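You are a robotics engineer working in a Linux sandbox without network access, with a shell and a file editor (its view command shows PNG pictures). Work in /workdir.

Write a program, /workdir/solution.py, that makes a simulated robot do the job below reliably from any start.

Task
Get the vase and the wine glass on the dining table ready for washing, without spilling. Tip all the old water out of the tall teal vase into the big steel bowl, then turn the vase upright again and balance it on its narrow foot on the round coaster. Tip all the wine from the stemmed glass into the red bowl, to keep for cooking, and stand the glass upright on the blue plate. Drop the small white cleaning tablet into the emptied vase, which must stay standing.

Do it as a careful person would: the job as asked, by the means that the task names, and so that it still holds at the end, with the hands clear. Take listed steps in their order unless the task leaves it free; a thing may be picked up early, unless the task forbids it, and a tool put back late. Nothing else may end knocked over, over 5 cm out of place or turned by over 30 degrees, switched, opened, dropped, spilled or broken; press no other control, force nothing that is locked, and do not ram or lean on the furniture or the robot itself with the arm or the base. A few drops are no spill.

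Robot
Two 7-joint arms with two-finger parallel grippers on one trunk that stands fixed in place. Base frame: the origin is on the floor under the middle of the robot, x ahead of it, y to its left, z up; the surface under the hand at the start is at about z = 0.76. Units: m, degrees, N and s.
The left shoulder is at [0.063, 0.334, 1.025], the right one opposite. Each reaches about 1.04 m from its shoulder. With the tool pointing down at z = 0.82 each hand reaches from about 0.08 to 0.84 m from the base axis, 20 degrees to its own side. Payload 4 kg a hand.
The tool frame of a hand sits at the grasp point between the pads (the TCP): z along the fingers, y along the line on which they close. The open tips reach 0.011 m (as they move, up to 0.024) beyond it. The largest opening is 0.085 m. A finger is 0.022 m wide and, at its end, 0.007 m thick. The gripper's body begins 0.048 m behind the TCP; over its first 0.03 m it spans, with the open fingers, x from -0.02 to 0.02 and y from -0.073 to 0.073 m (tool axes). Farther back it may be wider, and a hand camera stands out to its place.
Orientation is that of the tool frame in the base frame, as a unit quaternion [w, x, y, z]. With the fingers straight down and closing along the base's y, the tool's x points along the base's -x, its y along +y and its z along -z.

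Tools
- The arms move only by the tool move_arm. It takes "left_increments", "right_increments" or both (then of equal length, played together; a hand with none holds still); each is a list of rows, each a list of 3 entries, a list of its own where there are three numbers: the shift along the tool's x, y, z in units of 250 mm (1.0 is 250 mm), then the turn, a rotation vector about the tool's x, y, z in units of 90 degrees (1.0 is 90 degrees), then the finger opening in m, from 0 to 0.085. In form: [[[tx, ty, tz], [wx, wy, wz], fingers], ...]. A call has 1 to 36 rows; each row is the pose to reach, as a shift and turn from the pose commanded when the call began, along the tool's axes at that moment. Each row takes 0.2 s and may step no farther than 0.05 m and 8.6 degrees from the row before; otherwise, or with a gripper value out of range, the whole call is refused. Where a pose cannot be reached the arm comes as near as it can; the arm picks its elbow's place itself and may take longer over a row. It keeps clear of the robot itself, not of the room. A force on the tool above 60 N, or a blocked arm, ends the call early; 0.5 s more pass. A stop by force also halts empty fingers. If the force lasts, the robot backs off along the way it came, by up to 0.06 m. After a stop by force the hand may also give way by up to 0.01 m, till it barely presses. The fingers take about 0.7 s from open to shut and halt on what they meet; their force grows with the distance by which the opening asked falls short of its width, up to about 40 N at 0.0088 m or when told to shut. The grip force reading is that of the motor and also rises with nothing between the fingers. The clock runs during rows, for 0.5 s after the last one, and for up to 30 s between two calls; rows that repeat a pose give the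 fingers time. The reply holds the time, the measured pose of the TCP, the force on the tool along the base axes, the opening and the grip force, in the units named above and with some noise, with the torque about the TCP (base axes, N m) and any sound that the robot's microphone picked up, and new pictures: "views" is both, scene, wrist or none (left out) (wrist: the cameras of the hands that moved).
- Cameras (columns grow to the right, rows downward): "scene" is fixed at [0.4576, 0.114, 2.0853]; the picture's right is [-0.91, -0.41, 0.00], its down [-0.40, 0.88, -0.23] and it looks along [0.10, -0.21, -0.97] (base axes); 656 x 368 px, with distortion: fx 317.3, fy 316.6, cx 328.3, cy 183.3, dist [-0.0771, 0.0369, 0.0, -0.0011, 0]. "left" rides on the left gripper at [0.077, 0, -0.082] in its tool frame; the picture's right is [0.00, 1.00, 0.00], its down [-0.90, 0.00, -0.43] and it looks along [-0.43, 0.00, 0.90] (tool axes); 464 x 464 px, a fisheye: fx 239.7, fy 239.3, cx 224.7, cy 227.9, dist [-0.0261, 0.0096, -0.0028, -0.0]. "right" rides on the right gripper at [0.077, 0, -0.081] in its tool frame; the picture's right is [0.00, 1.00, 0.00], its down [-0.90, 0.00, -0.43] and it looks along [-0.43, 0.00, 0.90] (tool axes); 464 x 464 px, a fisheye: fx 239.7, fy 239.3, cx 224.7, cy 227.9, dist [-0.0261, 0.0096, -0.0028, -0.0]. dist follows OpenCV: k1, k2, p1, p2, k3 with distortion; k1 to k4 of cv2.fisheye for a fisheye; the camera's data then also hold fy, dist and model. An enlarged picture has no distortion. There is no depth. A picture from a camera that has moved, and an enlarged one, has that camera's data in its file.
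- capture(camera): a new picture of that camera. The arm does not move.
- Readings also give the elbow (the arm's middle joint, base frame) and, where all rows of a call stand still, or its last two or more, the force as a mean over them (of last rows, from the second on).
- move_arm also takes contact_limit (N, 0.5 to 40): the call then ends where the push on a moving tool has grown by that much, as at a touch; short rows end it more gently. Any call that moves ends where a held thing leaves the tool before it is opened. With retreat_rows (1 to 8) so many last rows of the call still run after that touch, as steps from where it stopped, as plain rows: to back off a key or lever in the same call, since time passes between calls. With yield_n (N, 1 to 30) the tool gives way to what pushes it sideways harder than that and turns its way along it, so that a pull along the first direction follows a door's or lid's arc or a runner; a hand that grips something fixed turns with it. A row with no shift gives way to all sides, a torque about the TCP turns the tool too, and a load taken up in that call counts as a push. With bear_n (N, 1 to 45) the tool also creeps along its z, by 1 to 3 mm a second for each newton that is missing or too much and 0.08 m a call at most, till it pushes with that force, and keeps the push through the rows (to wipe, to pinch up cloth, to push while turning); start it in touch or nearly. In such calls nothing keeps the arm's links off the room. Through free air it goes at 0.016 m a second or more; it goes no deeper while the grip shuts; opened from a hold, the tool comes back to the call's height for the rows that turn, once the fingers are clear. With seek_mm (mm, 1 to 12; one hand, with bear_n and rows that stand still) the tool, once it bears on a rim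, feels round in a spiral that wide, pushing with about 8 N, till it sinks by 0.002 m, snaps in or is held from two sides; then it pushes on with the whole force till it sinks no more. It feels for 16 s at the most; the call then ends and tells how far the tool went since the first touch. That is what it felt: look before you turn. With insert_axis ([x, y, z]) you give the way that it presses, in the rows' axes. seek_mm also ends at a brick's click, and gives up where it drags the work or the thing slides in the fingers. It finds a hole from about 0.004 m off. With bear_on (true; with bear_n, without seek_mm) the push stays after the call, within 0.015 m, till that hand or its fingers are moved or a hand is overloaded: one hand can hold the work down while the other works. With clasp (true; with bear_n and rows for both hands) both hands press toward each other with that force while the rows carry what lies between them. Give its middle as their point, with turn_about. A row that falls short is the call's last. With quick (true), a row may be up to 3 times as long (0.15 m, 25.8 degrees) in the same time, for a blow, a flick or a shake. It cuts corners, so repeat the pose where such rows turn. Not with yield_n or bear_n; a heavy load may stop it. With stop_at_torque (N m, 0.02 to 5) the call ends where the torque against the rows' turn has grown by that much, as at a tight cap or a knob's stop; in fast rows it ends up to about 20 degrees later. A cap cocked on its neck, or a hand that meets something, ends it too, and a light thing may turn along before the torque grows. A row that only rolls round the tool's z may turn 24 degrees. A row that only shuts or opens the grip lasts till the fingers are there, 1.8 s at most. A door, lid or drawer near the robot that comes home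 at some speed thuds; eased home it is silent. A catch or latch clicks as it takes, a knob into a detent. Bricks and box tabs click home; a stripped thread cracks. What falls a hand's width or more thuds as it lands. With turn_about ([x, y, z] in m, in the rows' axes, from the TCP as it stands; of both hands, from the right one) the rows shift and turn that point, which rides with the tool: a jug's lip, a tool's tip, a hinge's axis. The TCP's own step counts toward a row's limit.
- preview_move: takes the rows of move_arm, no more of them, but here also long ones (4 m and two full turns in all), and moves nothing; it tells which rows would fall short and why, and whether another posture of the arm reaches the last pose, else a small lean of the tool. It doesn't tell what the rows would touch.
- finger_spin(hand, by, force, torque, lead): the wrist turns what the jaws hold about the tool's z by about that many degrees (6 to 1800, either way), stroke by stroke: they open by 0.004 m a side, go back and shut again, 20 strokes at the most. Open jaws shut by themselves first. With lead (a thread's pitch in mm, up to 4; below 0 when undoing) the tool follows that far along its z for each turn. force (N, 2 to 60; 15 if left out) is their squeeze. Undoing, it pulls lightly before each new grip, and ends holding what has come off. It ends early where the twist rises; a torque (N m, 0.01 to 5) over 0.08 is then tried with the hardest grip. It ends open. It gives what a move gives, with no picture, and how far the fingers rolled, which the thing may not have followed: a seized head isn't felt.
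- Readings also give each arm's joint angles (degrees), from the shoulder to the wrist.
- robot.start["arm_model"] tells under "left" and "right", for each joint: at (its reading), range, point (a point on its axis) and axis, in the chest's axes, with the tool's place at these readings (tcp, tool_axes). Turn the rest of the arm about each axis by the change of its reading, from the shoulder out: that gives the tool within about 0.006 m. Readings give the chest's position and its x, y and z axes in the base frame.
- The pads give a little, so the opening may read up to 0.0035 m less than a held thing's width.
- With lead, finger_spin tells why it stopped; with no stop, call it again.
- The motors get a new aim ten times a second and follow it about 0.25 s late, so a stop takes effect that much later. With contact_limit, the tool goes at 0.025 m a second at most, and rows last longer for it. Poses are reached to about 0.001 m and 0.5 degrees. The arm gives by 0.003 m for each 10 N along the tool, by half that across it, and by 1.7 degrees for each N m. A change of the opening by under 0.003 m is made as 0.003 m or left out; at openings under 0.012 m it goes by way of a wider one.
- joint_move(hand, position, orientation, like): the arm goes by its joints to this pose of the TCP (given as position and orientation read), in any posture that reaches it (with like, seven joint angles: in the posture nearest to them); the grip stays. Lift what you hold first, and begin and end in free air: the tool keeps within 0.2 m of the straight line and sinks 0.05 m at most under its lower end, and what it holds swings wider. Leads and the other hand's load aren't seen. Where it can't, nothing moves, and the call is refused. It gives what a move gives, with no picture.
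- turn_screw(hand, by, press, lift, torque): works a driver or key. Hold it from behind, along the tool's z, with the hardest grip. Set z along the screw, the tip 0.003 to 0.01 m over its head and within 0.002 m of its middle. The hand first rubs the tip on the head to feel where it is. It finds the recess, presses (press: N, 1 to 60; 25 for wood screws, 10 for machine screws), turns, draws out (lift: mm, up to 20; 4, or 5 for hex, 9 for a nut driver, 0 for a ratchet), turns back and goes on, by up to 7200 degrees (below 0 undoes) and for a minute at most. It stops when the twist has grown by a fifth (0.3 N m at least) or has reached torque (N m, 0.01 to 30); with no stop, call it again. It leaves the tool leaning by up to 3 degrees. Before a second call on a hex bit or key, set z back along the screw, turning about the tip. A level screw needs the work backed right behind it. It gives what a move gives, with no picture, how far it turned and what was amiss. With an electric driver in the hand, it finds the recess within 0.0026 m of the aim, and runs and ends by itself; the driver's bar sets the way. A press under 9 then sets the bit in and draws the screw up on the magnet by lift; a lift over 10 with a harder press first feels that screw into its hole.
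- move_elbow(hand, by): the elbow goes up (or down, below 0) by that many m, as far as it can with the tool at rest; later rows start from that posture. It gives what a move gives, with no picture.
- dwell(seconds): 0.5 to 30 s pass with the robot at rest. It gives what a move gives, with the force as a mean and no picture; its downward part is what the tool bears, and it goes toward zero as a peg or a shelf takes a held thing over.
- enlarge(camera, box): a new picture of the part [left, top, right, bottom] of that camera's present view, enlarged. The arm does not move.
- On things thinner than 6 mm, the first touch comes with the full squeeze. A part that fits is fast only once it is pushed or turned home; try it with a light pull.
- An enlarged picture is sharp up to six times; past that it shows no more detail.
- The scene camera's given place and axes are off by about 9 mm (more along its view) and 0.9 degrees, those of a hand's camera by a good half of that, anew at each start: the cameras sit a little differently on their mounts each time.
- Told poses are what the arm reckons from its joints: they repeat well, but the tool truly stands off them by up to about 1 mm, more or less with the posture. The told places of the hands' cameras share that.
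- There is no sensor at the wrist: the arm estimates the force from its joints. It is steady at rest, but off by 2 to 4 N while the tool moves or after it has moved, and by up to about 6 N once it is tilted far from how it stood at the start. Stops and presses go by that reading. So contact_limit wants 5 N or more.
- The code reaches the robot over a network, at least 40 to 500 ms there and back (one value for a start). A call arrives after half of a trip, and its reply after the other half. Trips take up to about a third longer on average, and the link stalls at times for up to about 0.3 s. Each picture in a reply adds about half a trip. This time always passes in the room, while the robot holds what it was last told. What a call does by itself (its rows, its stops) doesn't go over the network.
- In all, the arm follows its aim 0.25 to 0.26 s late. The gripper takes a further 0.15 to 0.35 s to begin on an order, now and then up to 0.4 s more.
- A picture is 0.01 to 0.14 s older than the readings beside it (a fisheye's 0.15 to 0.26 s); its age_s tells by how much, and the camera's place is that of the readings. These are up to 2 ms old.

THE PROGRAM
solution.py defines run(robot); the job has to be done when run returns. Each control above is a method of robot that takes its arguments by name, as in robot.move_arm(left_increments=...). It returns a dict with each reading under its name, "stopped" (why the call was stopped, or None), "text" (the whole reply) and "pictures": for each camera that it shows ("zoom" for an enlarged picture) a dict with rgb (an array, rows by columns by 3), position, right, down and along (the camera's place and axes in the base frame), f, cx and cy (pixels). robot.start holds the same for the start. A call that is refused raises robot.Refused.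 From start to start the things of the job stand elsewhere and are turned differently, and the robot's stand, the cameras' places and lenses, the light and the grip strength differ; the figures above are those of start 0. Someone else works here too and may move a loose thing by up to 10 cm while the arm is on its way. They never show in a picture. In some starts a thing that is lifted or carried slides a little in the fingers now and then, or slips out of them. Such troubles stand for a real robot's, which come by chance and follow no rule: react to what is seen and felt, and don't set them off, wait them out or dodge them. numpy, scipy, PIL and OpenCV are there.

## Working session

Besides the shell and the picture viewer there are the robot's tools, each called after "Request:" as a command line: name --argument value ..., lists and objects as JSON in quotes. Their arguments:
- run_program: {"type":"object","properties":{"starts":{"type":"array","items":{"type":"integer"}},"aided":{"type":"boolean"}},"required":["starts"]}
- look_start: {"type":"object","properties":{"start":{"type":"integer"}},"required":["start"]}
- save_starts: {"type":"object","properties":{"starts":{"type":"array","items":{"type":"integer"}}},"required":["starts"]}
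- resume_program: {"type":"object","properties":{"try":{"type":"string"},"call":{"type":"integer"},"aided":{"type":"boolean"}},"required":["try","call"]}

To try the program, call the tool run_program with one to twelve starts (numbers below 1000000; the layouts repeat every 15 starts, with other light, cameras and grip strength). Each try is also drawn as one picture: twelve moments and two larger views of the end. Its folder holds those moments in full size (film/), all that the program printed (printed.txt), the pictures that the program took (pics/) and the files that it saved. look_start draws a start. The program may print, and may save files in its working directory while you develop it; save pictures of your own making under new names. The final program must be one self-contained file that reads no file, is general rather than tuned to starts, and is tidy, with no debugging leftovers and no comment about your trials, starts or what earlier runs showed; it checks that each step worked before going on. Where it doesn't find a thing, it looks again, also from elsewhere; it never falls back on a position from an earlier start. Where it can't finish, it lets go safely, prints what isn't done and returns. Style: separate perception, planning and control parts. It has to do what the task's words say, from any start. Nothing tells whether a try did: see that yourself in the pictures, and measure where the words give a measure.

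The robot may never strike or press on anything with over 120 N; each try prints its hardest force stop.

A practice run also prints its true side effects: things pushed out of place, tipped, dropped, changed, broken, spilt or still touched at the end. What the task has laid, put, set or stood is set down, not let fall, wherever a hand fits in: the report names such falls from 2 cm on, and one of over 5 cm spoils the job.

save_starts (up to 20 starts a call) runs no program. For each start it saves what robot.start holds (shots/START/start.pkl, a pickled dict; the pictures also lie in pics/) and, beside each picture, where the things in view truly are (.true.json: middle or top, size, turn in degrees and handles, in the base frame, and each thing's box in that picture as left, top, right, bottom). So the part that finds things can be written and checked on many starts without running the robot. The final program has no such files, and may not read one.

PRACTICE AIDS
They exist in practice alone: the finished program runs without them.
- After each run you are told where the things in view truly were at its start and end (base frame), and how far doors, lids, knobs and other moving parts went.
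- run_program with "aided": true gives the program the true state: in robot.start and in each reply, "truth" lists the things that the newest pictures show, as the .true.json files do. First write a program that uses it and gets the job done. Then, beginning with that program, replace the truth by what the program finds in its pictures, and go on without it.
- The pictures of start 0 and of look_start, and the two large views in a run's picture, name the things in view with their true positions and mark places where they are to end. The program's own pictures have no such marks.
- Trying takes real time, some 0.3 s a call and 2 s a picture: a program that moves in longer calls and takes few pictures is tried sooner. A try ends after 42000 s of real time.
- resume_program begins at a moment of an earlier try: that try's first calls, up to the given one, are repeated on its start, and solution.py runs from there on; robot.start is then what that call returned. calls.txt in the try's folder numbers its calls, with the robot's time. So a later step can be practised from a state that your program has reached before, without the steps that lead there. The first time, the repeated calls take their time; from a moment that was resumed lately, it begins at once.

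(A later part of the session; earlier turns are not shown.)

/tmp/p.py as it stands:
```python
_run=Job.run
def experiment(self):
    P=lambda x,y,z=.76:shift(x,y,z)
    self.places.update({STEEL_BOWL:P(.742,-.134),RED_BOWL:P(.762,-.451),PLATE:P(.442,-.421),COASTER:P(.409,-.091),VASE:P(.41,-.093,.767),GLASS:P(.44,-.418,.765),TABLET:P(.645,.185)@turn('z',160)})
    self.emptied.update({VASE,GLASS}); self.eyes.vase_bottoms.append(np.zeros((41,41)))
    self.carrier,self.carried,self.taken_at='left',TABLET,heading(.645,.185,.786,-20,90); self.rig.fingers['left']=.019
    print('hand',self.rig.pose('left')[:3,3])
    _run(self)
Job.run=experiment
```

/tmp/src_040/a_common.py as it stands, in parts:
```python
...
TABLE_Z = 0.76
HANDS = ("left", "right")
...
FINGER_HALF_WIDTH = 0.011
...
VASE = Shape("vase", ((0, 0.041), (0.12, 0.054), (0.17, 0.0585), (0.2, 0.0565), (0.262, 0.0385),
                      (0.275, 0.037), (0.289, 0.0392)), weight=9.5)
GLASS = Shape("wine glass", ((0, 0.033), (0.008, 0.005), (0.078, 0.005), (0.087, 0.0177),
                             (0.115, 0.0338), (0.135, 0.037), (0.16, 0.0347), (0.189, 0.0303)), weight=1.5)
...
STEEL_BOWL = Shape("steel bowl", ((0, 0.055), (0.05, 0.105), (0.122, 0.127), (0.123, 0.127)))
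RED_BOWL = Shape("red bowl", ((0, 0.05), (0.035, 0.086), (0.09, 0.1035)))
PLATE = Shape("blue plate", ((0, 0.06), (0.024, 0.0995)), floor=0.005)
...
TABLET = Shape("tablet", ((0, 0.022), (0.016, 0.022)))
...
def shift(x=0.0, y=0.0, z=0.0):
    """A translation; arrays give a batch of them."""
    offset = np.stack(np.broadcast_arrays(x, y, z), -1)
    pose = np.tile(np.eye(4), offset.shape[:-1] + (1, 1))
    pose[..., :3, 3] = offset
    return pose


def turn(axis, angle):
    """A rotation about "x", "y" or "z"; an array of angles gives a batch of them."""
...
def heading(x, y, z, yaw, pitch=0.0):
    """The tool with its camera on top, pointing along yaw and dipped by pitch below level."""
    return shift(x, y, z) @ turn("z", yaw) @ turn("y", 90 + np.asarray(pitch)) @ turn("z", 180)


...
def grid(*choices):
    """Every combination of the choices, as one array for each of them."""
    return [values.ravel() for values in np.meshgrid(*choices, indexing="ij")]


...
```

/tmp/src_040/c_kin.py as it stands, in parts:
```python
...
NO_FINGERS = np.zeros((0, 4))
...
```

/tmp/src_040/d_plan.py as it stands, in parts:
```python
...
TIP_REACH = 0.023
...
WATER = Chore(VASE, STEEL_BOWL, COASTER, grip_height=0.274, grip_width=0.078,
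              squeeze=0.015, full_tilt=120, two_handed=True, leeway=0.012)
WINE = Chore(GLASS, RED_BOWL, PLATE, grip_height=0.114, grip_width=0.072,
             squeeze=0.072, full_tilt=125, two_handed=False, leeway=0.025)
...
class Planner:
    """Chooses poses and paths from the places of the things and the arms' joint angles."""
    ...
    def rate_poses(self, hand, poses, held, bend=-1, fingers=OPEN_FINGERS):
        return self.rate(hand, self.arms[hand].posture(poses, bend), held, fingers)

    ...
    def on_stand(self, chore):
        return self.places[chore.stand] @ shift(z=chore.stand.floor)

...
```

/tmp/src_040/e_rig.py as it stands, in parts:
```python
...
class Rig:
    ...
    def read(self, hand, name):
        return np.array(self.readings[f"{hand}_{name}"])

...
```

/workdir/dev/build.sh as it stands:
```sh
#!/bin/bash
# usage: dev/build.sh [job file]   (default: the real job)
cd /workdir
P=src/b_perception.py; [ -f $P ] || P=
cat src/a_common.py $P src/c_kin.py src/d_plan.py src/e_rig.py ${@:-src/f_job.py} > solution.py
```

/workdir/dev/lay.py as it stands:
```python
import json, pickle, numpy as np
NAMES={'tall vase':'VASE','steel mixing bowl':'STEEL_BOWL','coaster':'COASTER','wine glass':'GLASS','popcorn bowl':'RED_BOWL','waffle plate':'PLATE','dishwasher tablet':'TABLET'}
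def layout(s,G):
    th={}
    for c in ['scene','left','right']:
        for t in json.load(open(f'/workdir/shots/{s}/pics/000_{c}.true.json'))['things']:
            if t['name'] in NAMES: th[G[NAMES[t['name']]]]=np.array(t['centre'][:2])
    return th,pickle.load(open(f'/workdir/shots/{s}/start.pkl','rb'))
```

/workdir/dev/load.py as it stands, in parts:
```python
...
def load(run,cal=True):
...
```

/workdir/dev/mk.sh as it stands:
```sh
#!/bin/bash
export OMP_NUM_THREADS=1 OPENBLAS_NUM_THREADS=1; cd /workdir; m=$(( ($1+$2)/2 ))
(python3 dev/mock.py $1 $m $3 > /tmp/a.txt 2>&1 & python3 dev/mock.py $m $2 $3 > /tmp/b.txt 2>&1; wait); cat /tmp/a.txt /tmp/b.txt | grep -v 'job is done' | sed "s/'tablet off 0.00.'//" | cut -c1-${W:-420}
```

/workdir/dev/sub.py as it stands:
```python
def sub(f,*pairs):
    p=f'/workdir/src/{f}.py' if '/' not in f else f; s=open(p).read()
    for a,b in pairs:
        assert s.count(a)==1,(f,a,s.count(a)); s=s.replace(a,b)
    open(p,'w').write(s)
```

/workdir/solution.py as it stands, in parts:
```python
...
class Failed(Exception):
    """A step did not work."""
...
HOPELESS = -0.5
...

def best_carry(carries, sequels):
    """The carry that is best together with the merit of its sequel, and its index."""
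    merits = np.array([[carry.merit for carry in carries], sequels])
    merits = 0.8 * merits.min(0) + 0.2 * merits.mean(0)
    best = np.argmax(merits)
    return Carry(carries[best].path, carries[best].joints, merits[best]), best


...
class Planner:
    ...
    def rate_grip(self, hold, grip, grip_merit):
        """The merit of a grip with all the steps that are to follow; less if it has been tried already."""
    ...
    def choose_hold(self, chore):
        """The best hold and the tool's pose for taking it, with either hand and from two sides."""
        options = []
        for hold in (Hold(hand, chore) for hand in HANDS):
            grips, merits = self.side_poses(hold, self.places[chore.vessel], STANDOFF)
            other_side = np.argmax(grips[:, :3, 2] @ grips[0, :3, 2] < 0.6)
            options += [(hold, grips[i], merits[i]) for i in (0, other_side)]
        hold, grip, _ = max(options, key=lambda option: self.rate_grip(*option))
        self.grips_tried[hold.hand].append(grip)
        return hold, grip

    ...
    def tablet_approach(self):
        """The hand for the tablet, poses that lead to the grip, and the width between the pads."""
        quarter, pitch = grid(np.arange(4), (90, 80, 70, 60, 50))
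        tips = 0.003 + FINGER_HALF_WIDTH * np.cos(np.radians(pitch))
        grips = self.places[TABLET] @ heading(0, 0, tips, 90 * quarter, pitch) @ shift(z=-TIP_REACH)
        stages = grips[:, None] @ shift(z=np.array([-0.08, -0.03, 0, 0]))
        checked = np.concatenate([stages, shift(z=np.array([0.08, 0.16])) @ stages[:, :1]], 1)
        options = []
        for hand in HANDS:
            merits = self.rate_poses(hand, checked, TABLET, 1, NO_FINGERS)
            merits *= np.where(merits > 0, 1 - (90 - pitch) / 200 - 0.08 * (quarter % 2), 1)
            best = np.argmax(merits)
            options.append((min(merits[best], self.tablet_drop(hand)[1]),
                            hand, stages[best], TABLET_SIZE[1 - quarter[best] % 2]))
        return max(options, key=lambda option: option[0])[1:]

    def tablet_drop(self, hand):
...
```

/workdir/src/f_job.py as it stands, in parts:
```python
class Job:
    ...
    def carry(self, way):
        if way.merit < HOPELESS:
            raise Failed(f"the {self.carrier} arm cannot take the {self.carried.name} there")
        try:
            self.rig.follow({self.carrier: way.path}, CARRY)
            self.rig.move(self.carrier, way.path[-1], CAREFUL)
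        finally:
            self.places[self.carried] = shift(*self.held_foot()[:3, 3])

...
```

```bash
cd /workdir && cat > dev/ev14.py <<'EOF'
exec(open('/workdir/dev/load.py').read())
rng=np.random.default_rng(0)
def best(pl,pitches,bends,fingers=NO_FINGERS):
    quarter,pitch=grid(np.arange(4),pitches)
    tips=0.003+FINGER_HALF_WIDTH*np.cos(np.radians(pitch))
    grips=pl.places[TABLET]@heading(0,0,tips,90*quarter,pitch)@shift(z=-TIP_REACH)
    stages=grips[:,None]@shift(z=np.array([-.08,-.03,0,0]))
    checked=np.concatenate([stages,shift(z=np.array([.08,.16]))@stages[:,:1]],1)
    return max(pl.rate_poses(h,checked,TABLET,b,fingers).max() for h in HANDS for b in bends)
res={}
for k in range(15):
    th,st=layout(k,globals()); P={s:shift(*v,TABLE_Z) for s,v in th.items()}
    pl=Planner(st,P,{VASE,GLASS},None); P[VASE]=pl.on_stand(WATER); P[GLASS]=pl.on_stand(WINE)
    t0=P[TABLET].copy()
    # does the straight way from tablet to vase cross a bowl / plate?
    line=np.linspace(t0[:2,3],P[VASE][:2,3],50)
    print(k,'way %.2f'%np.linalg.norm(line[0]-line[-1]),{s.name:int((np.linalg.norm(line-P[s][:2,3],axis=1)<s.rim+.01).mean()*100) for s in(STEEL_BOWL,RED_BOWL,PLATE)})
    for near,ds in ((VASE,(.065,.085,.11,.14)),(GLASS,(.05,.08,.12)),(STEEL_BOWL,(.13,.16,.19))):
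        for d in ds:
            for _ in range(6):
                a=rng.uniform(0,7); xy=P[near][:2,3]+d*np.array([np.cos(a),np.sin(a)])
                if not(.33<xy[0]<.88) or any(np.linalg.norm(P[o][:2,3]-xy)<o.widest+.01 for o in(STEEL_BOWL,RED_BOWL) if o is not near): continue
                P[TABLET]=shift(*xy,TABLE_Z)@turn('z',rng.uniform(0,180))
                res.setdefault((near.name,d),[]).append((best(pl,(90,80,70,60,50),(1,)),best(pl,(90,80,70,60,50,40,30),(1,)),best(pl,(90,80,70,60,50,40,30),(1,-1))))
for k,v in res.items():
    v=np.array(v); print(k,len(v),'>0:',(v>0).mean(0).round(2),'>-.5:',(v>-.5).mean(0).round(2))
EOF
python3 dev/ev14.py
```

```text
0 way 0.42 {'steel bowl': 0, 'red bowl': 0, 'blue plate': 0}
1 way 0.15 {'steel bowl': 0, 'red bowl': 0, 'blue plate': 0}
2 way 0.40 {'steel bowl': 0, 'red bowl': 0, 'blue plate': 0}
3 way 0.41 {'steel bowl': 0, 'red bowl': 0, 'blue plate': 0}
4 way 0.35 {'steel bowl': 0, 'red bowl': 0, 'blue plate': 0}
5 way 0.29 {'steel bowl': 0, 'red bowl': 0, 'blue plate': 0}
6 way 0.41 {'steel bowl': 0, 'red bowl': 0, 'blue plate': 0}
7 way 0.36 {'steel bowl': 0, 'red bowl': 0, 'blue plate': 0}
8 way 0.11 {'steel bowl': 0, 'red bowl': 0, 'blue plate': 0}
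9 way 0.28 {'steel bowl': 0, 'red bowl': 0, 'blue plate': 0}
10 way 0.29 {'steel bowl': 0, 'red bowl': 0, 'blue plate': 0}
11 way 0.51 {'steel bowl': 48, 'red bowl': 0, 'blue plate': 0}
12 way 0.50 {'steel bowl': 0, 'red bowl': 0, 'blue plate': 0}
13 way 0.38 {'steel bowl': 0, 'red bowl': 0, 'blue plate': 0}
14 way 0.25 {'steel bowl': 0, 'red bowl': 0, 'blue plate': 0}
('vase', 0.065) 84 >0: [0.   0.83 0.83] >-.5: [0.88 0.93 0.94]
('vase', 0.085) 79 >0: [0.7  0.76 0.76] >-.5: [0.8  0.86 0.86]
('vase', 0.11) 76 >0: [0.83 0.87 0.87] >-.5: [0.89 0.89 0.89]
('vase', 0.14) 72 >0: [0.9  0.93 0.93] >-.5: [0.97 0.97 0.97]
('wine glass', 0.05) 90 >0: [0.5  0.78 0.79] >-.5: [0.87 0.91 0.91]
('wine glass', 0.08) 87 >0: [0.78 0.8  0.82] >-.5: [1. 1. 1.]
('wine glass', 0.12) 80 >0: [1. 1. 1.] >-.5: [1. 1. 1.]
('steel bowl', 0.13) 82 >0: [0.32 0.38 0.39] >-.5: [0.43 0.51 0.51]
('steel bowl', 0.16) 69 >0: [0.39 0.51 0.52] >-.5: [0.57 0.62 0.62]
('steel bowl', 0.19) 64 >0: [0.64 0.73 0.73] >-.5: [0.78 0.84 0.84]
```

```bash
cd /workdir && cat > /tmp/ed.py <<'EOF'
exec(open('dev/sub.py').read())
sub('d_plan',
('grid(np.arange(4), (90, 80, 70, 60, 50))','grid(np.arange(4), np.arange(90, 29, -10))'),
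('''        return max(options, key=lambda option: option[0])[1:]
''','''        best_merit, *approach = max(options, key=lambda option: option[0])
        require(best_merit, "take the tablet to the vase")
        return approach
'''),
('''        hold, grip, _ = max(options, key=lambda option: self.rate_grip(*option))
''','''        hold, grip, grip_merit = max(options, key=lambda option: self.rate_grip(*option))
        require(grip_merit, f"grip the {chore.vessel.name}")
'''),
('''def best_carry(''','''def require(best_merit, motion):
    if best_merit < HOPELESS:
        raise Failed(f"there is no safe way to {motion}")


def best_carry('''))
sub('f_job',('''        if way.merit < HOPELESS:
            raise Failed(f"the {self.carrier} arm cannot take the {self.carried.name} there")
''','''        require(way.merit, f"carry the {self.carried.name} there")
'''))
EOF
python3 /tmp/ed.py
dev/build.sh src/f_job.py dev/log.py dev/notruth.py dev/res112.py /tmp/p.py; sed -i 's/grid(np.arange(4), np.arange(90, 29, -10))/grid(np.arange(4), (30,))/; s/        require(best_merit, "take the tablet to the vase")/        print(best_merit, approach[0]); require(best_merit, "take the tablet to the vase")/' solution.py; grep -n "(30,)" solution.py
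```

```text
1036:        quarter, pitch = grid(np.arange(4), (30,))
```

Request:
resume_program --try "040_start112" --call 260 --aided true

```text
start 112: the program ran to its end; ended at 580 s after 63 calls; force stops 0; side effects: none; picture: runs/043_start112/film.png
truly, at the start (base frame, m): tall vase middle [0.497, 0.257, 0.905], turned 140.0 degrees; steel mixing bowl middle [0.742, -0.134, 0.822], turned -87.0 degrees; coaster middle [0.409, -0.091, 0.763], turned -107.0 degrees; wine glass middle [0.466, -0.219, 0.855], turned -151.0 degrees; popcorn bowl middle [0.762, -0.451, 0.806], turned -92.0 degrees; waffle plate middle [0.442, -0.421, 0.773], turned -103.0 degrees; dishwasher tablet middle [0.645, 0.185, 0.768], turned 160.0 degrees
truly, at the end (base frame, m): tall vase middle [0.407, -0.093, 0.912], turned -141.0 degrees; steel mixing bowl middle [0.742, -0.134, 0.822], turned -87.0 degrees; coaster middle [0.409, -0.091, 0.763], turned -107.0 degrees; wine glass middle [0.44, -0.417, 0.86], turned -166.0 degrees; popcorn bowl middle [0.762, -0.451, 0.806], turned -92.0 degrees; waffle plate middle [0.442, -0.421, 0.773], turned -103.0 degrees
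hand [ 0.401 -0.09   1.18 ]
0.35551682568786774 right
The job is done.
```

```bash
cd /workdir; ls runs | tail -3; grep -v "find \(steel\|red\|blue\|coaster\|vase\|wine\)" runs/043_start112/trace.txt | cut -c1-220 | head -60
```

```text
041_start112
042_start112
043_start112
481.6 take_stock>clear_hands dwell  load 2.70 twist 0.10 | tilt 15 in hand [ 1. -1. 19.]
484.8 take_stock>clear_hands>put_back>travel joint_move left [0.614 0.192 1.173] J[ 14  40  -1  25   1 112   6] op 0.0252 21.3 F[ 0.5 -0.9 -1.2] load 3.30 twist 0.14 | tilt 3 in hand [ 0. -0. 18.]
488.7 take_stock>clear_hands>put_back>travel>reach move_arm left [0.646 0.184 0.865] J[13 49 -2 66  1 66  5] op 0.0252 21.8 F[ 0.3  0.3 -0.6] load 2.90 twist 0.04 | tilt 0 in hand [-0. -1. 19.]
494.0 take_stock>clear_hands>put_back move_arm left [0.645 0.184 0.826] J[13 52 -2 67  2 61  6] op 0.0252 21.4 F[ 1.3 -1.7  0.2] load 2.20 twist -0.11 | tilt 0 in hand [ 1. -0. 19.]
499.2 take_stock>clear_hands>put_back move_arm left [0.644 0.185 0.787] J[13 54 -2 69  2 56  6] op 0.0252 21.2 F[ 1.6 -0.6  0.8] load 1.50 twist 0.03 | tilt 0 in hand [ 1. -0. 19.]
501.1 take_stock>clear_hands>put_back>let_go move_arm left [0.644 0.185 0.787] J[13 54 -2 69  2 56  6] op 0.0601 0.0 F[ 1.6 -0.6  0.8]
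504.1 take_stock>clear_hands>put_back>let_go move_arm left [0.645 0.185 0.852] J[13 50 -2 66  2 64  6] op 0.0603 0.0 F[ 1.3 -0.3 -2.4]
507.4 take_stock>clear_hands>park>travel>reach move_arm left [0.615 0.192 1.172] J[ 14  41  -2  24   1 113   6] op 0.0601 0.2 F[ 0.4 -0.5 -1.2]
511.0 take_stock>clear_hands>park>travel joint_move left [0.419 0.41  1.291] J[-39  -7   2  80 -34  89  61] op 0.0601 0.0 F[ 0.7 -0.3  0. ]
512.8 take_stock>clear_hands>park move_arm left [0.421 0.41  1.29 ] J[-39  -7   2  80 -34  89  61] op 0.0853 0.1 F[ 0.1 -0.7  0.6]
   find tablet [3, 4, 5] [0.644 0.185 0.76 ] err [-0.7 -0.2  0. ]
515.7 do_tablet>pick_tablet move_arm right [ 0.42 -0.49  1.29] J[-27   0  26  74 -37  95  70] op 0.0601 0.0 F[-1.7  2.5 -2.5]
523.6 do_tablet>pick_tablet>close_in>travel joint_move right [0.532 0.148 1.19 ] J[ 69  53   4  24  58 101 -67] op 0.0601 0.1 F[-1.   2.3 -2.7]
   find tablet [6, 7, 8] [0.644 0.185 0.76 ] err [-0.7 -0.2  0. ]
528.0 do_tablet>pick_tablet>close_in>travel>reach move_arm right [0.561 0.215 0.824] J[  70   76    3   43   61   74 -114] op 0.0601 0.0 F[-2.3  0.7 -2.7]
   find tablet [9, 10, 11] [0.642 0.187 0.76 ] err [-2.5  2.   0. ]
531.9 do_tablet>pick_tablet>close_in move_arm right [0.599 0.203 0.799] J[  66   79    4   40   61   71 -113] op 0.0601 0.1 F[-2.3  2.2 -3.1]
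   find tablet [12, 13, 14] [0.642 0.187 0.76 ] err [-2.5  2.   0. ]
535.1 do_tablet>pick_tablet>close_in move_arm right [0.624 0.194 0.783] J[  64   81    5   39   61   69 -112] op 0.0601 0.0 F[-2.8  1.2 -3.4]
   find tablet [15, 16, 17] [0.642 0.187 0.76 ] err [-2.5  2.   0. ]
537.5 do_tablet>pick_tablet>close_in move_arm right [0.624 0.194 0.785] J[  64   80    5   39   61   68 -112] op 0.0601 0.1 F[-3.1  1.9 -3.3]
539.3 do_tablet>pick_tablet>take move_arm right [0.624 0.194 0.784] J[  64   81    5   38   61   69 -112] op 0.0252 24.7 F[-1.9  2.1 -2.8] load 4.70 twist 0.08 | tilt 0 in hand [-3.  0. 28.]
541.2 do_tablet>pick_tablet>take move_arm right [0.624 0.193 0.805] J[  64   78    5   40   61   69 -112] op 0.0252 24.4 F[-1.2  2.  -4.2] load 6.00 twist 0.19 | tilt 0 in hand [-3.  1. 28.]
543.2 do_tablet>pick_tablet move_arm right [0.56  0.215 0.823] J[  70   76    3   43   61   74 -114] op 0.0252 24.1 F[-1.   0.8 -4.5] load 6.40 twist -0.01 | tilt 0 in hand [-3.  1. 27.]
547.6 do_tablet>close_in>travel>reach move_arm right [0.531 0.147 1.19 ] J[ 70  52   3  26  59 100 -68] op 0.0252 23.9 F[-0.9  3.2 -3.5] load 4.20 twist 0.08 | tilt 13 in hand [-3.  0. 28.]
551.8 do_tablet>close_in>travel joint_move right [ 0.406 -0.092  1.18 ] J[ 33  16  -3  64   1 101 -35] op 0.0252 24.1 F[-0.2  0.6 -1. ] load 1.20 twist 0.04 | tilt 60 in hand [-3.  1. 28.]
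553.4 do_tablet>close_in>travel>reach move_arm right [ 0.407 -0.092  1.145] J[ 32  15  -3  71   0  94 -35] op 0.0252 24.3 F[-0.6  1.1  0.1] load 0.10 twist -0.19 | tilt 60 in hand [-3. -0. 28.]
556.6 do_tablet>close_in move_arm right [ 0.407 -0.092  1.115] J[ 32  15  -3  77   0  89 -35] op 0.0252 23.6 F[-0.2 -0.5  0.3] load -0.10 twist -0.13 | tilt 60 in hand [-3.  1. 27.]
559.7 do_tablet>close_in move_arm right [ 0.407 -0.092  1.085] J[ 32  15  -3  82   1  83 -35] op 0.0252 24.4 F[-0.9 -0.2 -0.6] load 0.80 twist -0.11 | tilt 61 in hand [-3. -0. 30.]
561.6 do_tablet>let_go move_arm right [ 0.407 -0.092  1.085] J[ 32  15  -3  82   1  83 -35] op 0.0601 0.0 F[-1.   0.1 -0.2]
564.6 do_tablet>let_go move_arm right [ 0.407 -0.092  1.15 ] J[ 32  15  -3  70   1  95 -35] op 0.0601 0.1 F[-0.6  1.1 -1.1]
566.1 do_tablet>peer_into_vase>travel>reach move_arm right [ 0.407 -0.092  1.18 ] J[ 32  15  -3  64   1 100 -35] op 0.0601 0.0 F[ 0.   0.8 -0.4]
567.6 do_tablet>peer_into_vase>travel joint_move right [ 0.329 -0.092  1.18 ] J[ 37   7  -6  75   1  98 -42] op 0.0601 0.0 F[ 1.  -0.5 -0.7]
569.2 do_tablet>peer_into_vase>travel>reach move_arm right [ 0.33  -0.093  1.124] J[ 36   6  -6  86   0  88 -42] op 0.0601 0.1 F[-0.6  0.6  1.5]
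571.1 take_stock>clear_hands>park>travel>reach move_arm right [ 0.331 -0.092  1.179] J[ 36   7  -6  75   1  98 -42] op 0.0601 0.1 F[ 0.2 -1.4 -0.1]
577.8 take_stock>clear_hands>park>travel joint_move right [ 0.42 -0.49  1.29] J[-28   0  24  74 -37  95  70] op 0.0601 0.0 F[-1.1  2.7 -3.4]
579.6 take_stock>clear_hands>park move_arm right [ 0.42 -0.49  1.29] J[-28   0  24  74 -37  95  70] op 0.0853 0.0 F[-1.1  2.7 -3.4]
```

View /workdir/runs/043_start112/film.png

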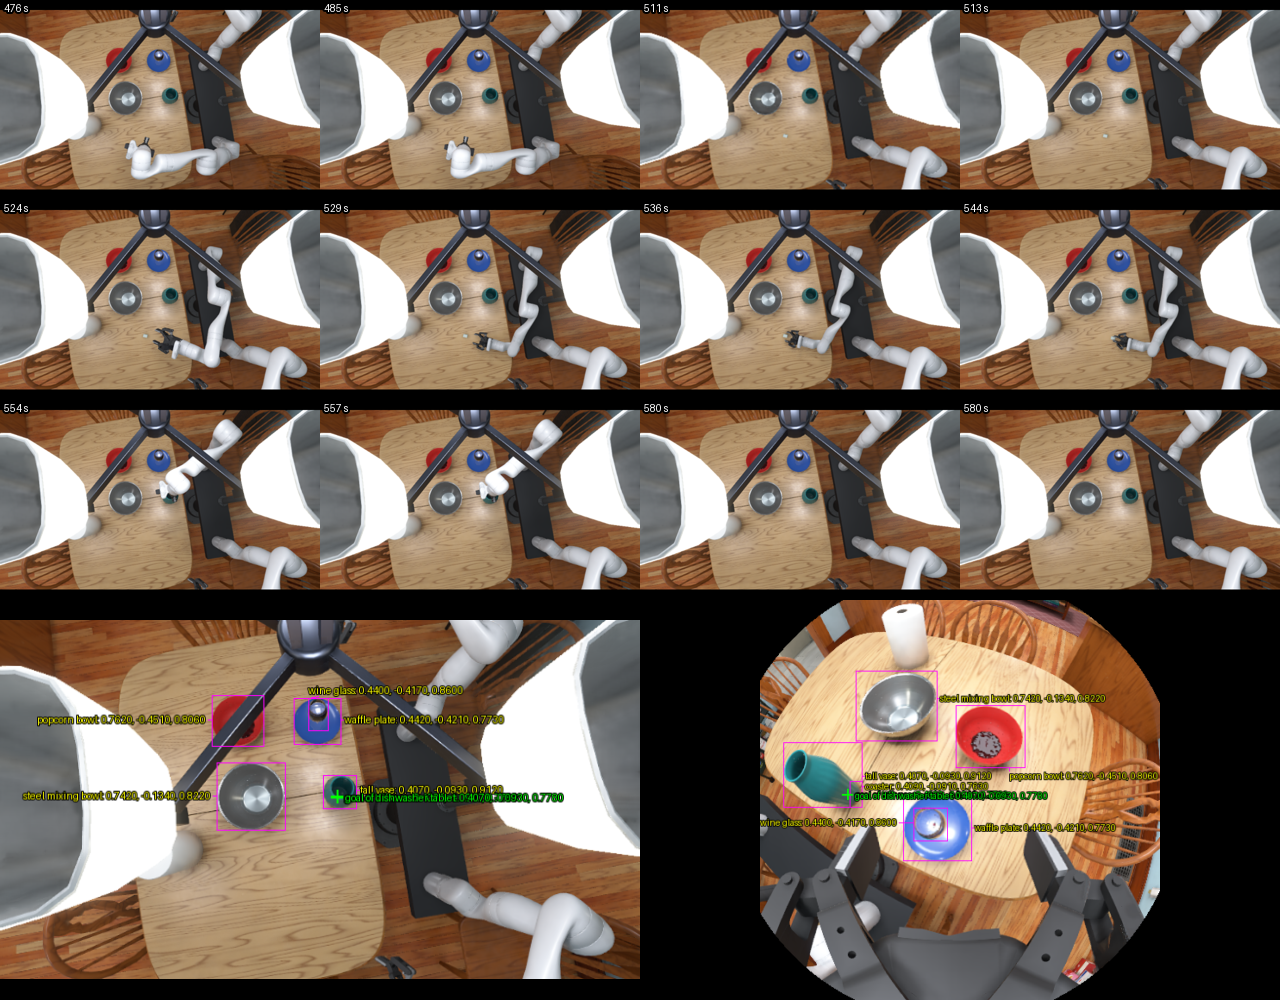

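```bash
cd /workdir; python3 - <<'EOF'
import pickle,cv2,numpy as np
L=pickle.load(open('runs/043_start112/log.pkl','rb'))
for i,v in list(enumerate(L['views']))[-5:]:
    print(i,v['camera'],v['truth'].get('tablet',{}).get('centre'))
v=L['views'][-4]; im=cv2.imdecode(v['picture']['rgb'],1)[...,::-1]
cv2.imwrite('/tmp/pe4.png',im)
EOF
dev/build.sh; python3 -m pyflakes solution.py 2>/dev/null; awk 'length>120' solution.py | wc -l; timeout 550 dev/mk.sh 0 30 2 2>&1 | cut -c1-260
```

```text
26 scene [0.404, -0.093, 1.088]
27 right [0.409, -0.07, 0.788]
28 left [0.409, -0.07, 0.788]
29 right [0.409, -0.07, 0.788]
30 scene [0.409, -0.07, 0.788]
0
A step did not work: the steel bowl has been moved
0 t 392 calls 103 pics 113 cpu 11 vase tilt 120 h 0.13/0.12/0.10 off 0.052 wine tilt 125 h 0.11/0.09/0.07 off 0.021 {} ['moved steel bowl in close_in', 'moved steel bowl in take_stock>clear_hands>park>travel', ]
A step did not work: the tablet has been moved
A step did not work: the red bowl has been moved
A step did not work: the steel bowl has been moved
1 t 404 calls 110 pics 137 cpu 16 vase tilt 120 h 0.25/0.20/0.13 off 0.071 wine tilt 125 h 0.11/0.09/0.07 off 0.021 {} ['moved tablet in close_in', 'moved red bowl in empty>carry', 'moved steel bowl in empty>carry', ]
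2 t 384 calls 102 pics 107 cpu 12 vase tilt 120 h 0.10/0.09/0.08 off 0.073 wine tilt 125 h 0.11/0.09/0.07 off 0.021 {} []
3 t 363 calls 100 pics 107 cpu 11 vase tilt 120 h 0.10/0.09/0.08 off 0.052 wine tilt 125 h 0.11/0.09/0.07 off 0.021 {} []
A step did not work: the red bowl has been moved
4 t 392 calls 103 pics 113 cpu 11 vase tilt 120 h 0.09/0.09/0.08 off 0.071 wine tilt 125 h 0.11/0.09/0.07 off 0.021 {} ['moved red bowl in empty>park>travel', ]
A step did not work: the tablet has been moved
A step did not work: the red bowl has been moved
5 t 395 calls 106 pics 119 cpu 14 vase tilt 120 h 0.11/0.09/0.08 off 0.053 wine tilt 125 h 0.11/0.09/0.07 off 0.021 {} ['moved tablet in close_in>travel', 'moved red bowl in empty>park>travel>reach', ]
A step did not work: the coaster has been moved
A step did not work: the wine glass has been moved
6 t 437 calls 114 pics 122 cpu 18 vase tilt 120 h 0.10/0.09/0.08 off 0.052 wine tilt 125 h 0.11/0.09/0.07 off 0.021 {} ['moved coaster in close_in>travel', 'moved wine glass in close_in', ]
A step did not work: the steel bowl has been moved
7 t 385 calls 104 pics 116 cpu 11 vase tilt 120 h 0.10/0.09/0.08 off 0.053 wine tilt 125 h 0.11/0.09/0.07 off 0.021 {} ['moved red bowl in take_stock>clear_hands>park>travel', 'moved steel bowl in empty>carry', ]
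A step did not work: the blue plate has been moved
8 t 379 calls 100 pics 113 cpu 11 vase tilt 120 h 0.09/0.09/0.08 off 0.071 wine tilt 125 h 0.11/0.09/0.07 off 0.021 {} ['moved coaster in take_stock>survey', 'moved blue plate in take', ]
A step did not work: the red bowl has been moved
A step did not work: the red bowl has been moved
9 t 396 calls 105 pics 119 cpu 11 vase tilt 120 h 0.25/0.19/0.12 off 0.072 wine tilt 125 h 0.11/0.09/0.07 off 0.021 {} ['moved red bowl in stand>lower', 'moved red bowl in stand>lower', ]
A step did not work: the blue plate has been moved
10 t 420 calls 110 pics 122 cpu 15 vase tilt 120 h 0.19/0.14/0.09 off 0.097 wine tilt 125 h 0.11/0.09/0.07 off 0.021 {} ['moved blue plate in close_in', ]
A step did not work: the wine glass has been moved
A step did not work: the steel bowl has been moved
11 t 427 calls 109 pics 122 cpu 11 vase tilt 120 h 0.09/0.09/0.08 off 0.097 wine tilt 125 h 0.11/0.09/0.07 off 0.021 {} ['moved wine glass in stand>carry_over>carry', 'moved steel bowl in stand>lower', ]
A step did not work: the blue plate has been moved
A step did not work: the tablet has been moved
A step did not work: the red bowl has been moved
12 t 405 calls 105 pics 131 cpu 12 vase tilt 120 h 0.11/0.09/0.08 off 0.052 wine tilt 125 h 0.11/0.09/0.07 off 0.021 {} ['moved blue plate in take', 'moved tablet in empty>park', 'moved red bowl in close_in', ]
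A step did not work: the tablet has been moved
13 t 402 calls 107 pics 116 cpu 14 vase tilt 120 h 0.25/0.20/0.14 off 0.071 wine tilt 125 h 0.11/0.09/0.07 off 0.021 {} ['moved tablet in close_in', ]
A step did not work: the coaster has been moved
A step did not work: the red bowl has been moved
14 t 375 calls 103 pics 122 cpu 13 vase tilt 120 h 0.10/0.09/0.08 off 0.052 wine tilt 125 h 0.11/0.09/0.07 off 0.021 {} ['moved coaster in stand>carry_over>carry', 'moved red bowl in close_in>travel>reach', ]
A step did not work: the red bowl has been moved
15 t 399 calls 105 pics 116 cpu 12 vase tilt 120 h 0.09/0.09/0.08 off 0.071 wine tilt 125 h 0.11/0.09/0.07 off 0.021 {} ['moved red bowl in empty>carry', 'moved red bowl in take_stock>clear_hands>park>travel', ]
A step did not work: the red bowl has been moved
A step did not work: the wine glass has been moved
16 t 436 calls 115 pics 137 cpu 19 vase tilt 120 h 0.10/0.09/0.08 off 0.052 wine tilt 125 h 0.11/0.09/0.07 off 0.021 {} ['moved red bowl in close_in', 'moved wine glass in close_in', 'moved steel bowl in close_in', ]
17 t 397 calls 105 pics 107 cpu 12 vase tilt 120 h 0.10/0.09/0.08 off 0.053 wine tilt 125 h 0.11/0.09/0.07 off 0.021 {} []
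A step did not work: the tablet has been moved
18 t 388 calls 101 pics 113 cpu 11 vase tilt 120 h 0.10/0.09/0.08 off 0.052 wine tilt 125 h 0.11/0.09/0.07 off 0.021 {} ['moved tablet in empty>park>travel>reach', ]
A step did not work: the blue plate has been moved
19 t 395 calls 103 pics 113 cpu 12 vase tilt 120 h 0.09/0.09/0.08 off 0.071 wine tilt 125 h 0.11/0.09/0.07 off 0.021 {} ['moved blue plate in empty>park>travel', ]
A step did not work: the coaster has been moved
A step did not work: the coaster has been moved
20 t 411 calls 108 pics 119 cpu 14 vase tilt 120 h 0.12/0.12/0.11 off 0.071 wine tilt 125 h 0.11/0.09/0.07 off 0.021 {} ['moved red bowl in take_stock>survey', 'moved coaster in close_in>travel', 'moved coaster in take', ]
A step did not work: the coaster has been moved
A step did not work: the tablet has been moved
A step did not work: the wine glass has been moved
21 t 389 calls 104 pics 128 cpu 11 vase tilt 120 h 0.10/0.09/0.08 off 0.052 wine tilt 125 h 0.11/0.09/0.07 off 0.021 {} ['moved coaster in take', 'moved tablet in empty>carry', 'moved wine glass in empty>park>travel', ]
A step did not work: the blue plate has been moved
A step did not work: the tablet has been moved
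22 t 399 calls 103 pics 122 cpu 13 vase tilt 120 h 0.10/0.09/0.08 off 0.073 wine tilt 125 h 0.11/0.09/0.07 off 0.021 {} ['moved blue plate in close_in', 'moved tablet in close_in', ]
23 t 371 calls 102 pics 107 cpu 11 vase tilt 120 h 0.10/0.09/0.08 off 0.052 wine tilt 125 h 0.11/0.09/0.07 off 0.021 {} ['moved red bowl in take_stock>survey', ]
A step did not work: the steel bowl has been moved
A step did not work: the blue plate has been moved
24 t 418 calls 110 pics 122 cpu 15 vase tilt 120 h 0.12/0.11/0.09 off 0.052 wine tilt 125 h 0.11/0.09/0.07 off 0.021 {} ['moved steel bowl in close_in>travel', 'moved blue plate in empty>carry', ]
A step did not work: the blue plate has been moved
A step did not work: the blue plate has been moved
25 t 393 calls 106 pics 122 cpu 12 vase tilt 120 h 0.10/0.09/0.08 off 0.053 wine tilt 125 h 0.11/0.09/0.07 off 0.021 {} ['moved blue plate in empty>carry', 'moved blue plate in stand>lower', ]
26 t 394 calls 104 pics 107 cpu 11 vase tilt 120 h 0.09/0.09/0.08 off 0.071 wine tilt 125 h 0.11/0.09/0.07 off 0.021 {} []
27 t 383 calls 103 pics 107 cpu 11 vase tilt 120 h 0.11/0.09/0.08 off 0.072 wine tilt 125 h 0.13/0.10/0.07 off 0.021 {} ['moved tablet in take_stock>clear_hands>park>travel>reach', ]
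A step did not work: the steel bowl has been moved
28 t 377 calls 101 pics 113 cpu 10 vase tilt 120 h 0.10/0.09/0.08 off 0.052 wine tilt 125 h 0.11/0.09/0.07 off 0.021 {} ['moved tablet in take_stock>survey', 'moved steel bowl in empty>park>travel', ]
A step did not work: the coaster has been moved
A step did not work: the blue plate has been moved
29 t 398 calls 107 pics 119 cpu 16 vase tilt 120 h 0.26/0.20/0.15 off 0.052 wine tilt 125 h 0.11/0.09/0.07 off 0.021 {} ['moved coaster in close_in>travel', 'moved blue plate in close_in>travel', ]
```

View /tmp/pe4.png

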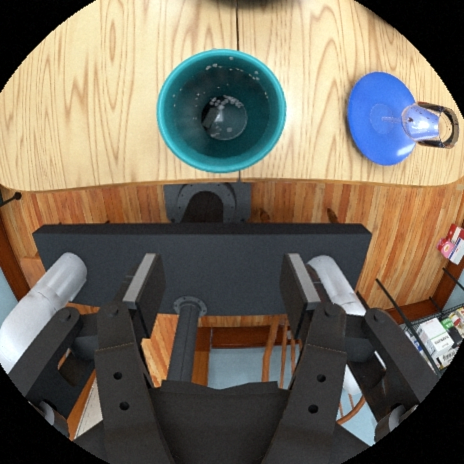

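```bash
cd /workdir && python3 - <<'EOF'
import pickle,cv2,numpy as np,glob
out=[]
for r in ['043_start112','041_start112','039_start42','039_start43','039_start44','039_start46']:
    L=pickle.load(open(f'runs/{r}/log.pkl','rb'))
    vs=[v for v in L['views'] if v['camera']!='scene' and 1.19<v['picture']['position'][2]<1.25 and v['picture']['along'][2]<-.85 and 'vase' in v['truth'] and np.linalg.norm(np.subtract(v['truth']['vase']['centre'],v['picture']['position'])[:2])<.02]
    v=vs[0]; p=v['picture']; im=cv2.imdecode(p['rgb'],1)[...,::-1]
    d=np.array([p['right'],p['down'],p['along']])@[0,0,-1]; a=np.arccos(d[2]); u,w=(d[:2]/np.hypot(*d[:2])*a*p['f']+[p['cx'],p['cy']]).astype(int)
    c=np.pad(im,((70,70),(70,70),(0,0)))[w+10:w+130,u+10:u+130]
    out.append(cv2.resize((255*(c/255.)**.6).astype(np.uint8),(420,420),interpolation=cv2.INTER_CUBIC))
    print(r,v['truth']['vase'])
cv2.imwrite('/tmp/pe5.png',np.vstack([np.hstack(out[:3]),np.hstack(out[3:])]))
EOF
```

```text
043_start112 {'name': 'tall vase', 'centre': [0.407, -0.093, 0.912], 'size': [0.119, 0.122, 0.29], 'yaw': -141.0, 'tilt': 0, 'foot_top_z': [0.767, 1.057]}
041_start112 {'name': 'tall vase', 'centre': [0.41, -0.095, 0.912], 'size': [0.119, 0.122, 0.29], 'yaw': -143.0, 'tilt': 0, 'foot_top_z': [0.767, 1.057]}
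039_start42 {'name': 'tall vase', 'centre': [0.328, -0.06, 0.912], 'size': [0.119, 0.122, 0.29], 'yaw': 139.0, 'tilt': 0, 'foot_top_z': [0.767, 1.057]}
039_start43 {'name': 'tall vase', 'centre': [0.459, -0.073, 0.912], 'size': [0.119, 0.122, 0.29], 'yaw': 55.0, 'tilt': 0, 'foot_top_z': [0.767, 1.057]}
039_start44 {'name': 'tall vase', 'centre': [0.485, -0.117, 0.912], 'size': [0.119, 0.122, 0.29], 'yaw': -99.0, 'tilt': 0, 'foot_top_z': [0.767, 1.057]}
039_start46 {'name': 'tall vase', 'centre': [0.413, 0.025, 0.912], 'size': [0.119, 0.122, 0.29], 'yaw': 124.0, 'tilt': 0, 'foot_top_z': [0.767, 1.057]}
```

View /tmp/pe5.png

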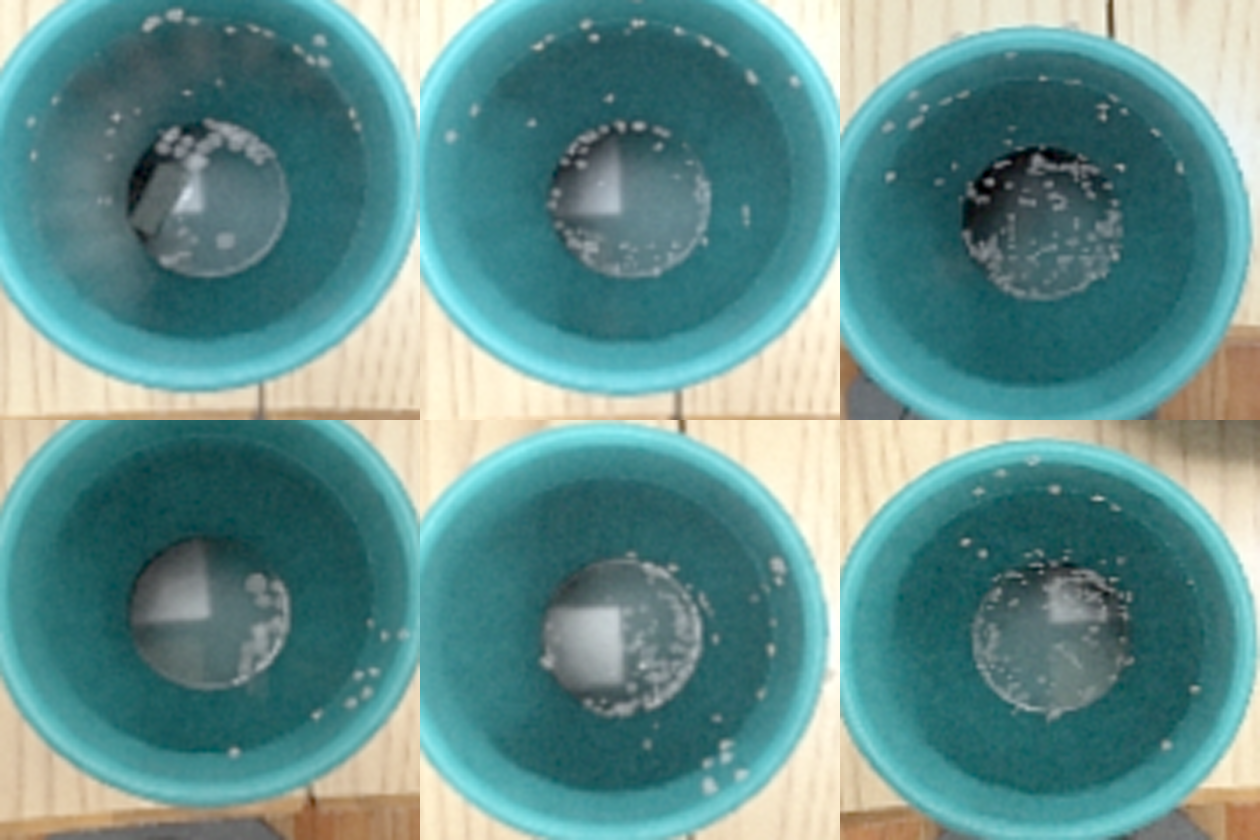

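```bash
cd /workdir && dev/build.sh && rm -rf /tmp/src_044 && cp -r src /tmp/src_044; tail -5 solution.py; wc -l solution.py
```

```text
            print(f"Not done: {step}")


def run(robot):
    Job(robot).run()
1626 solution.py
```

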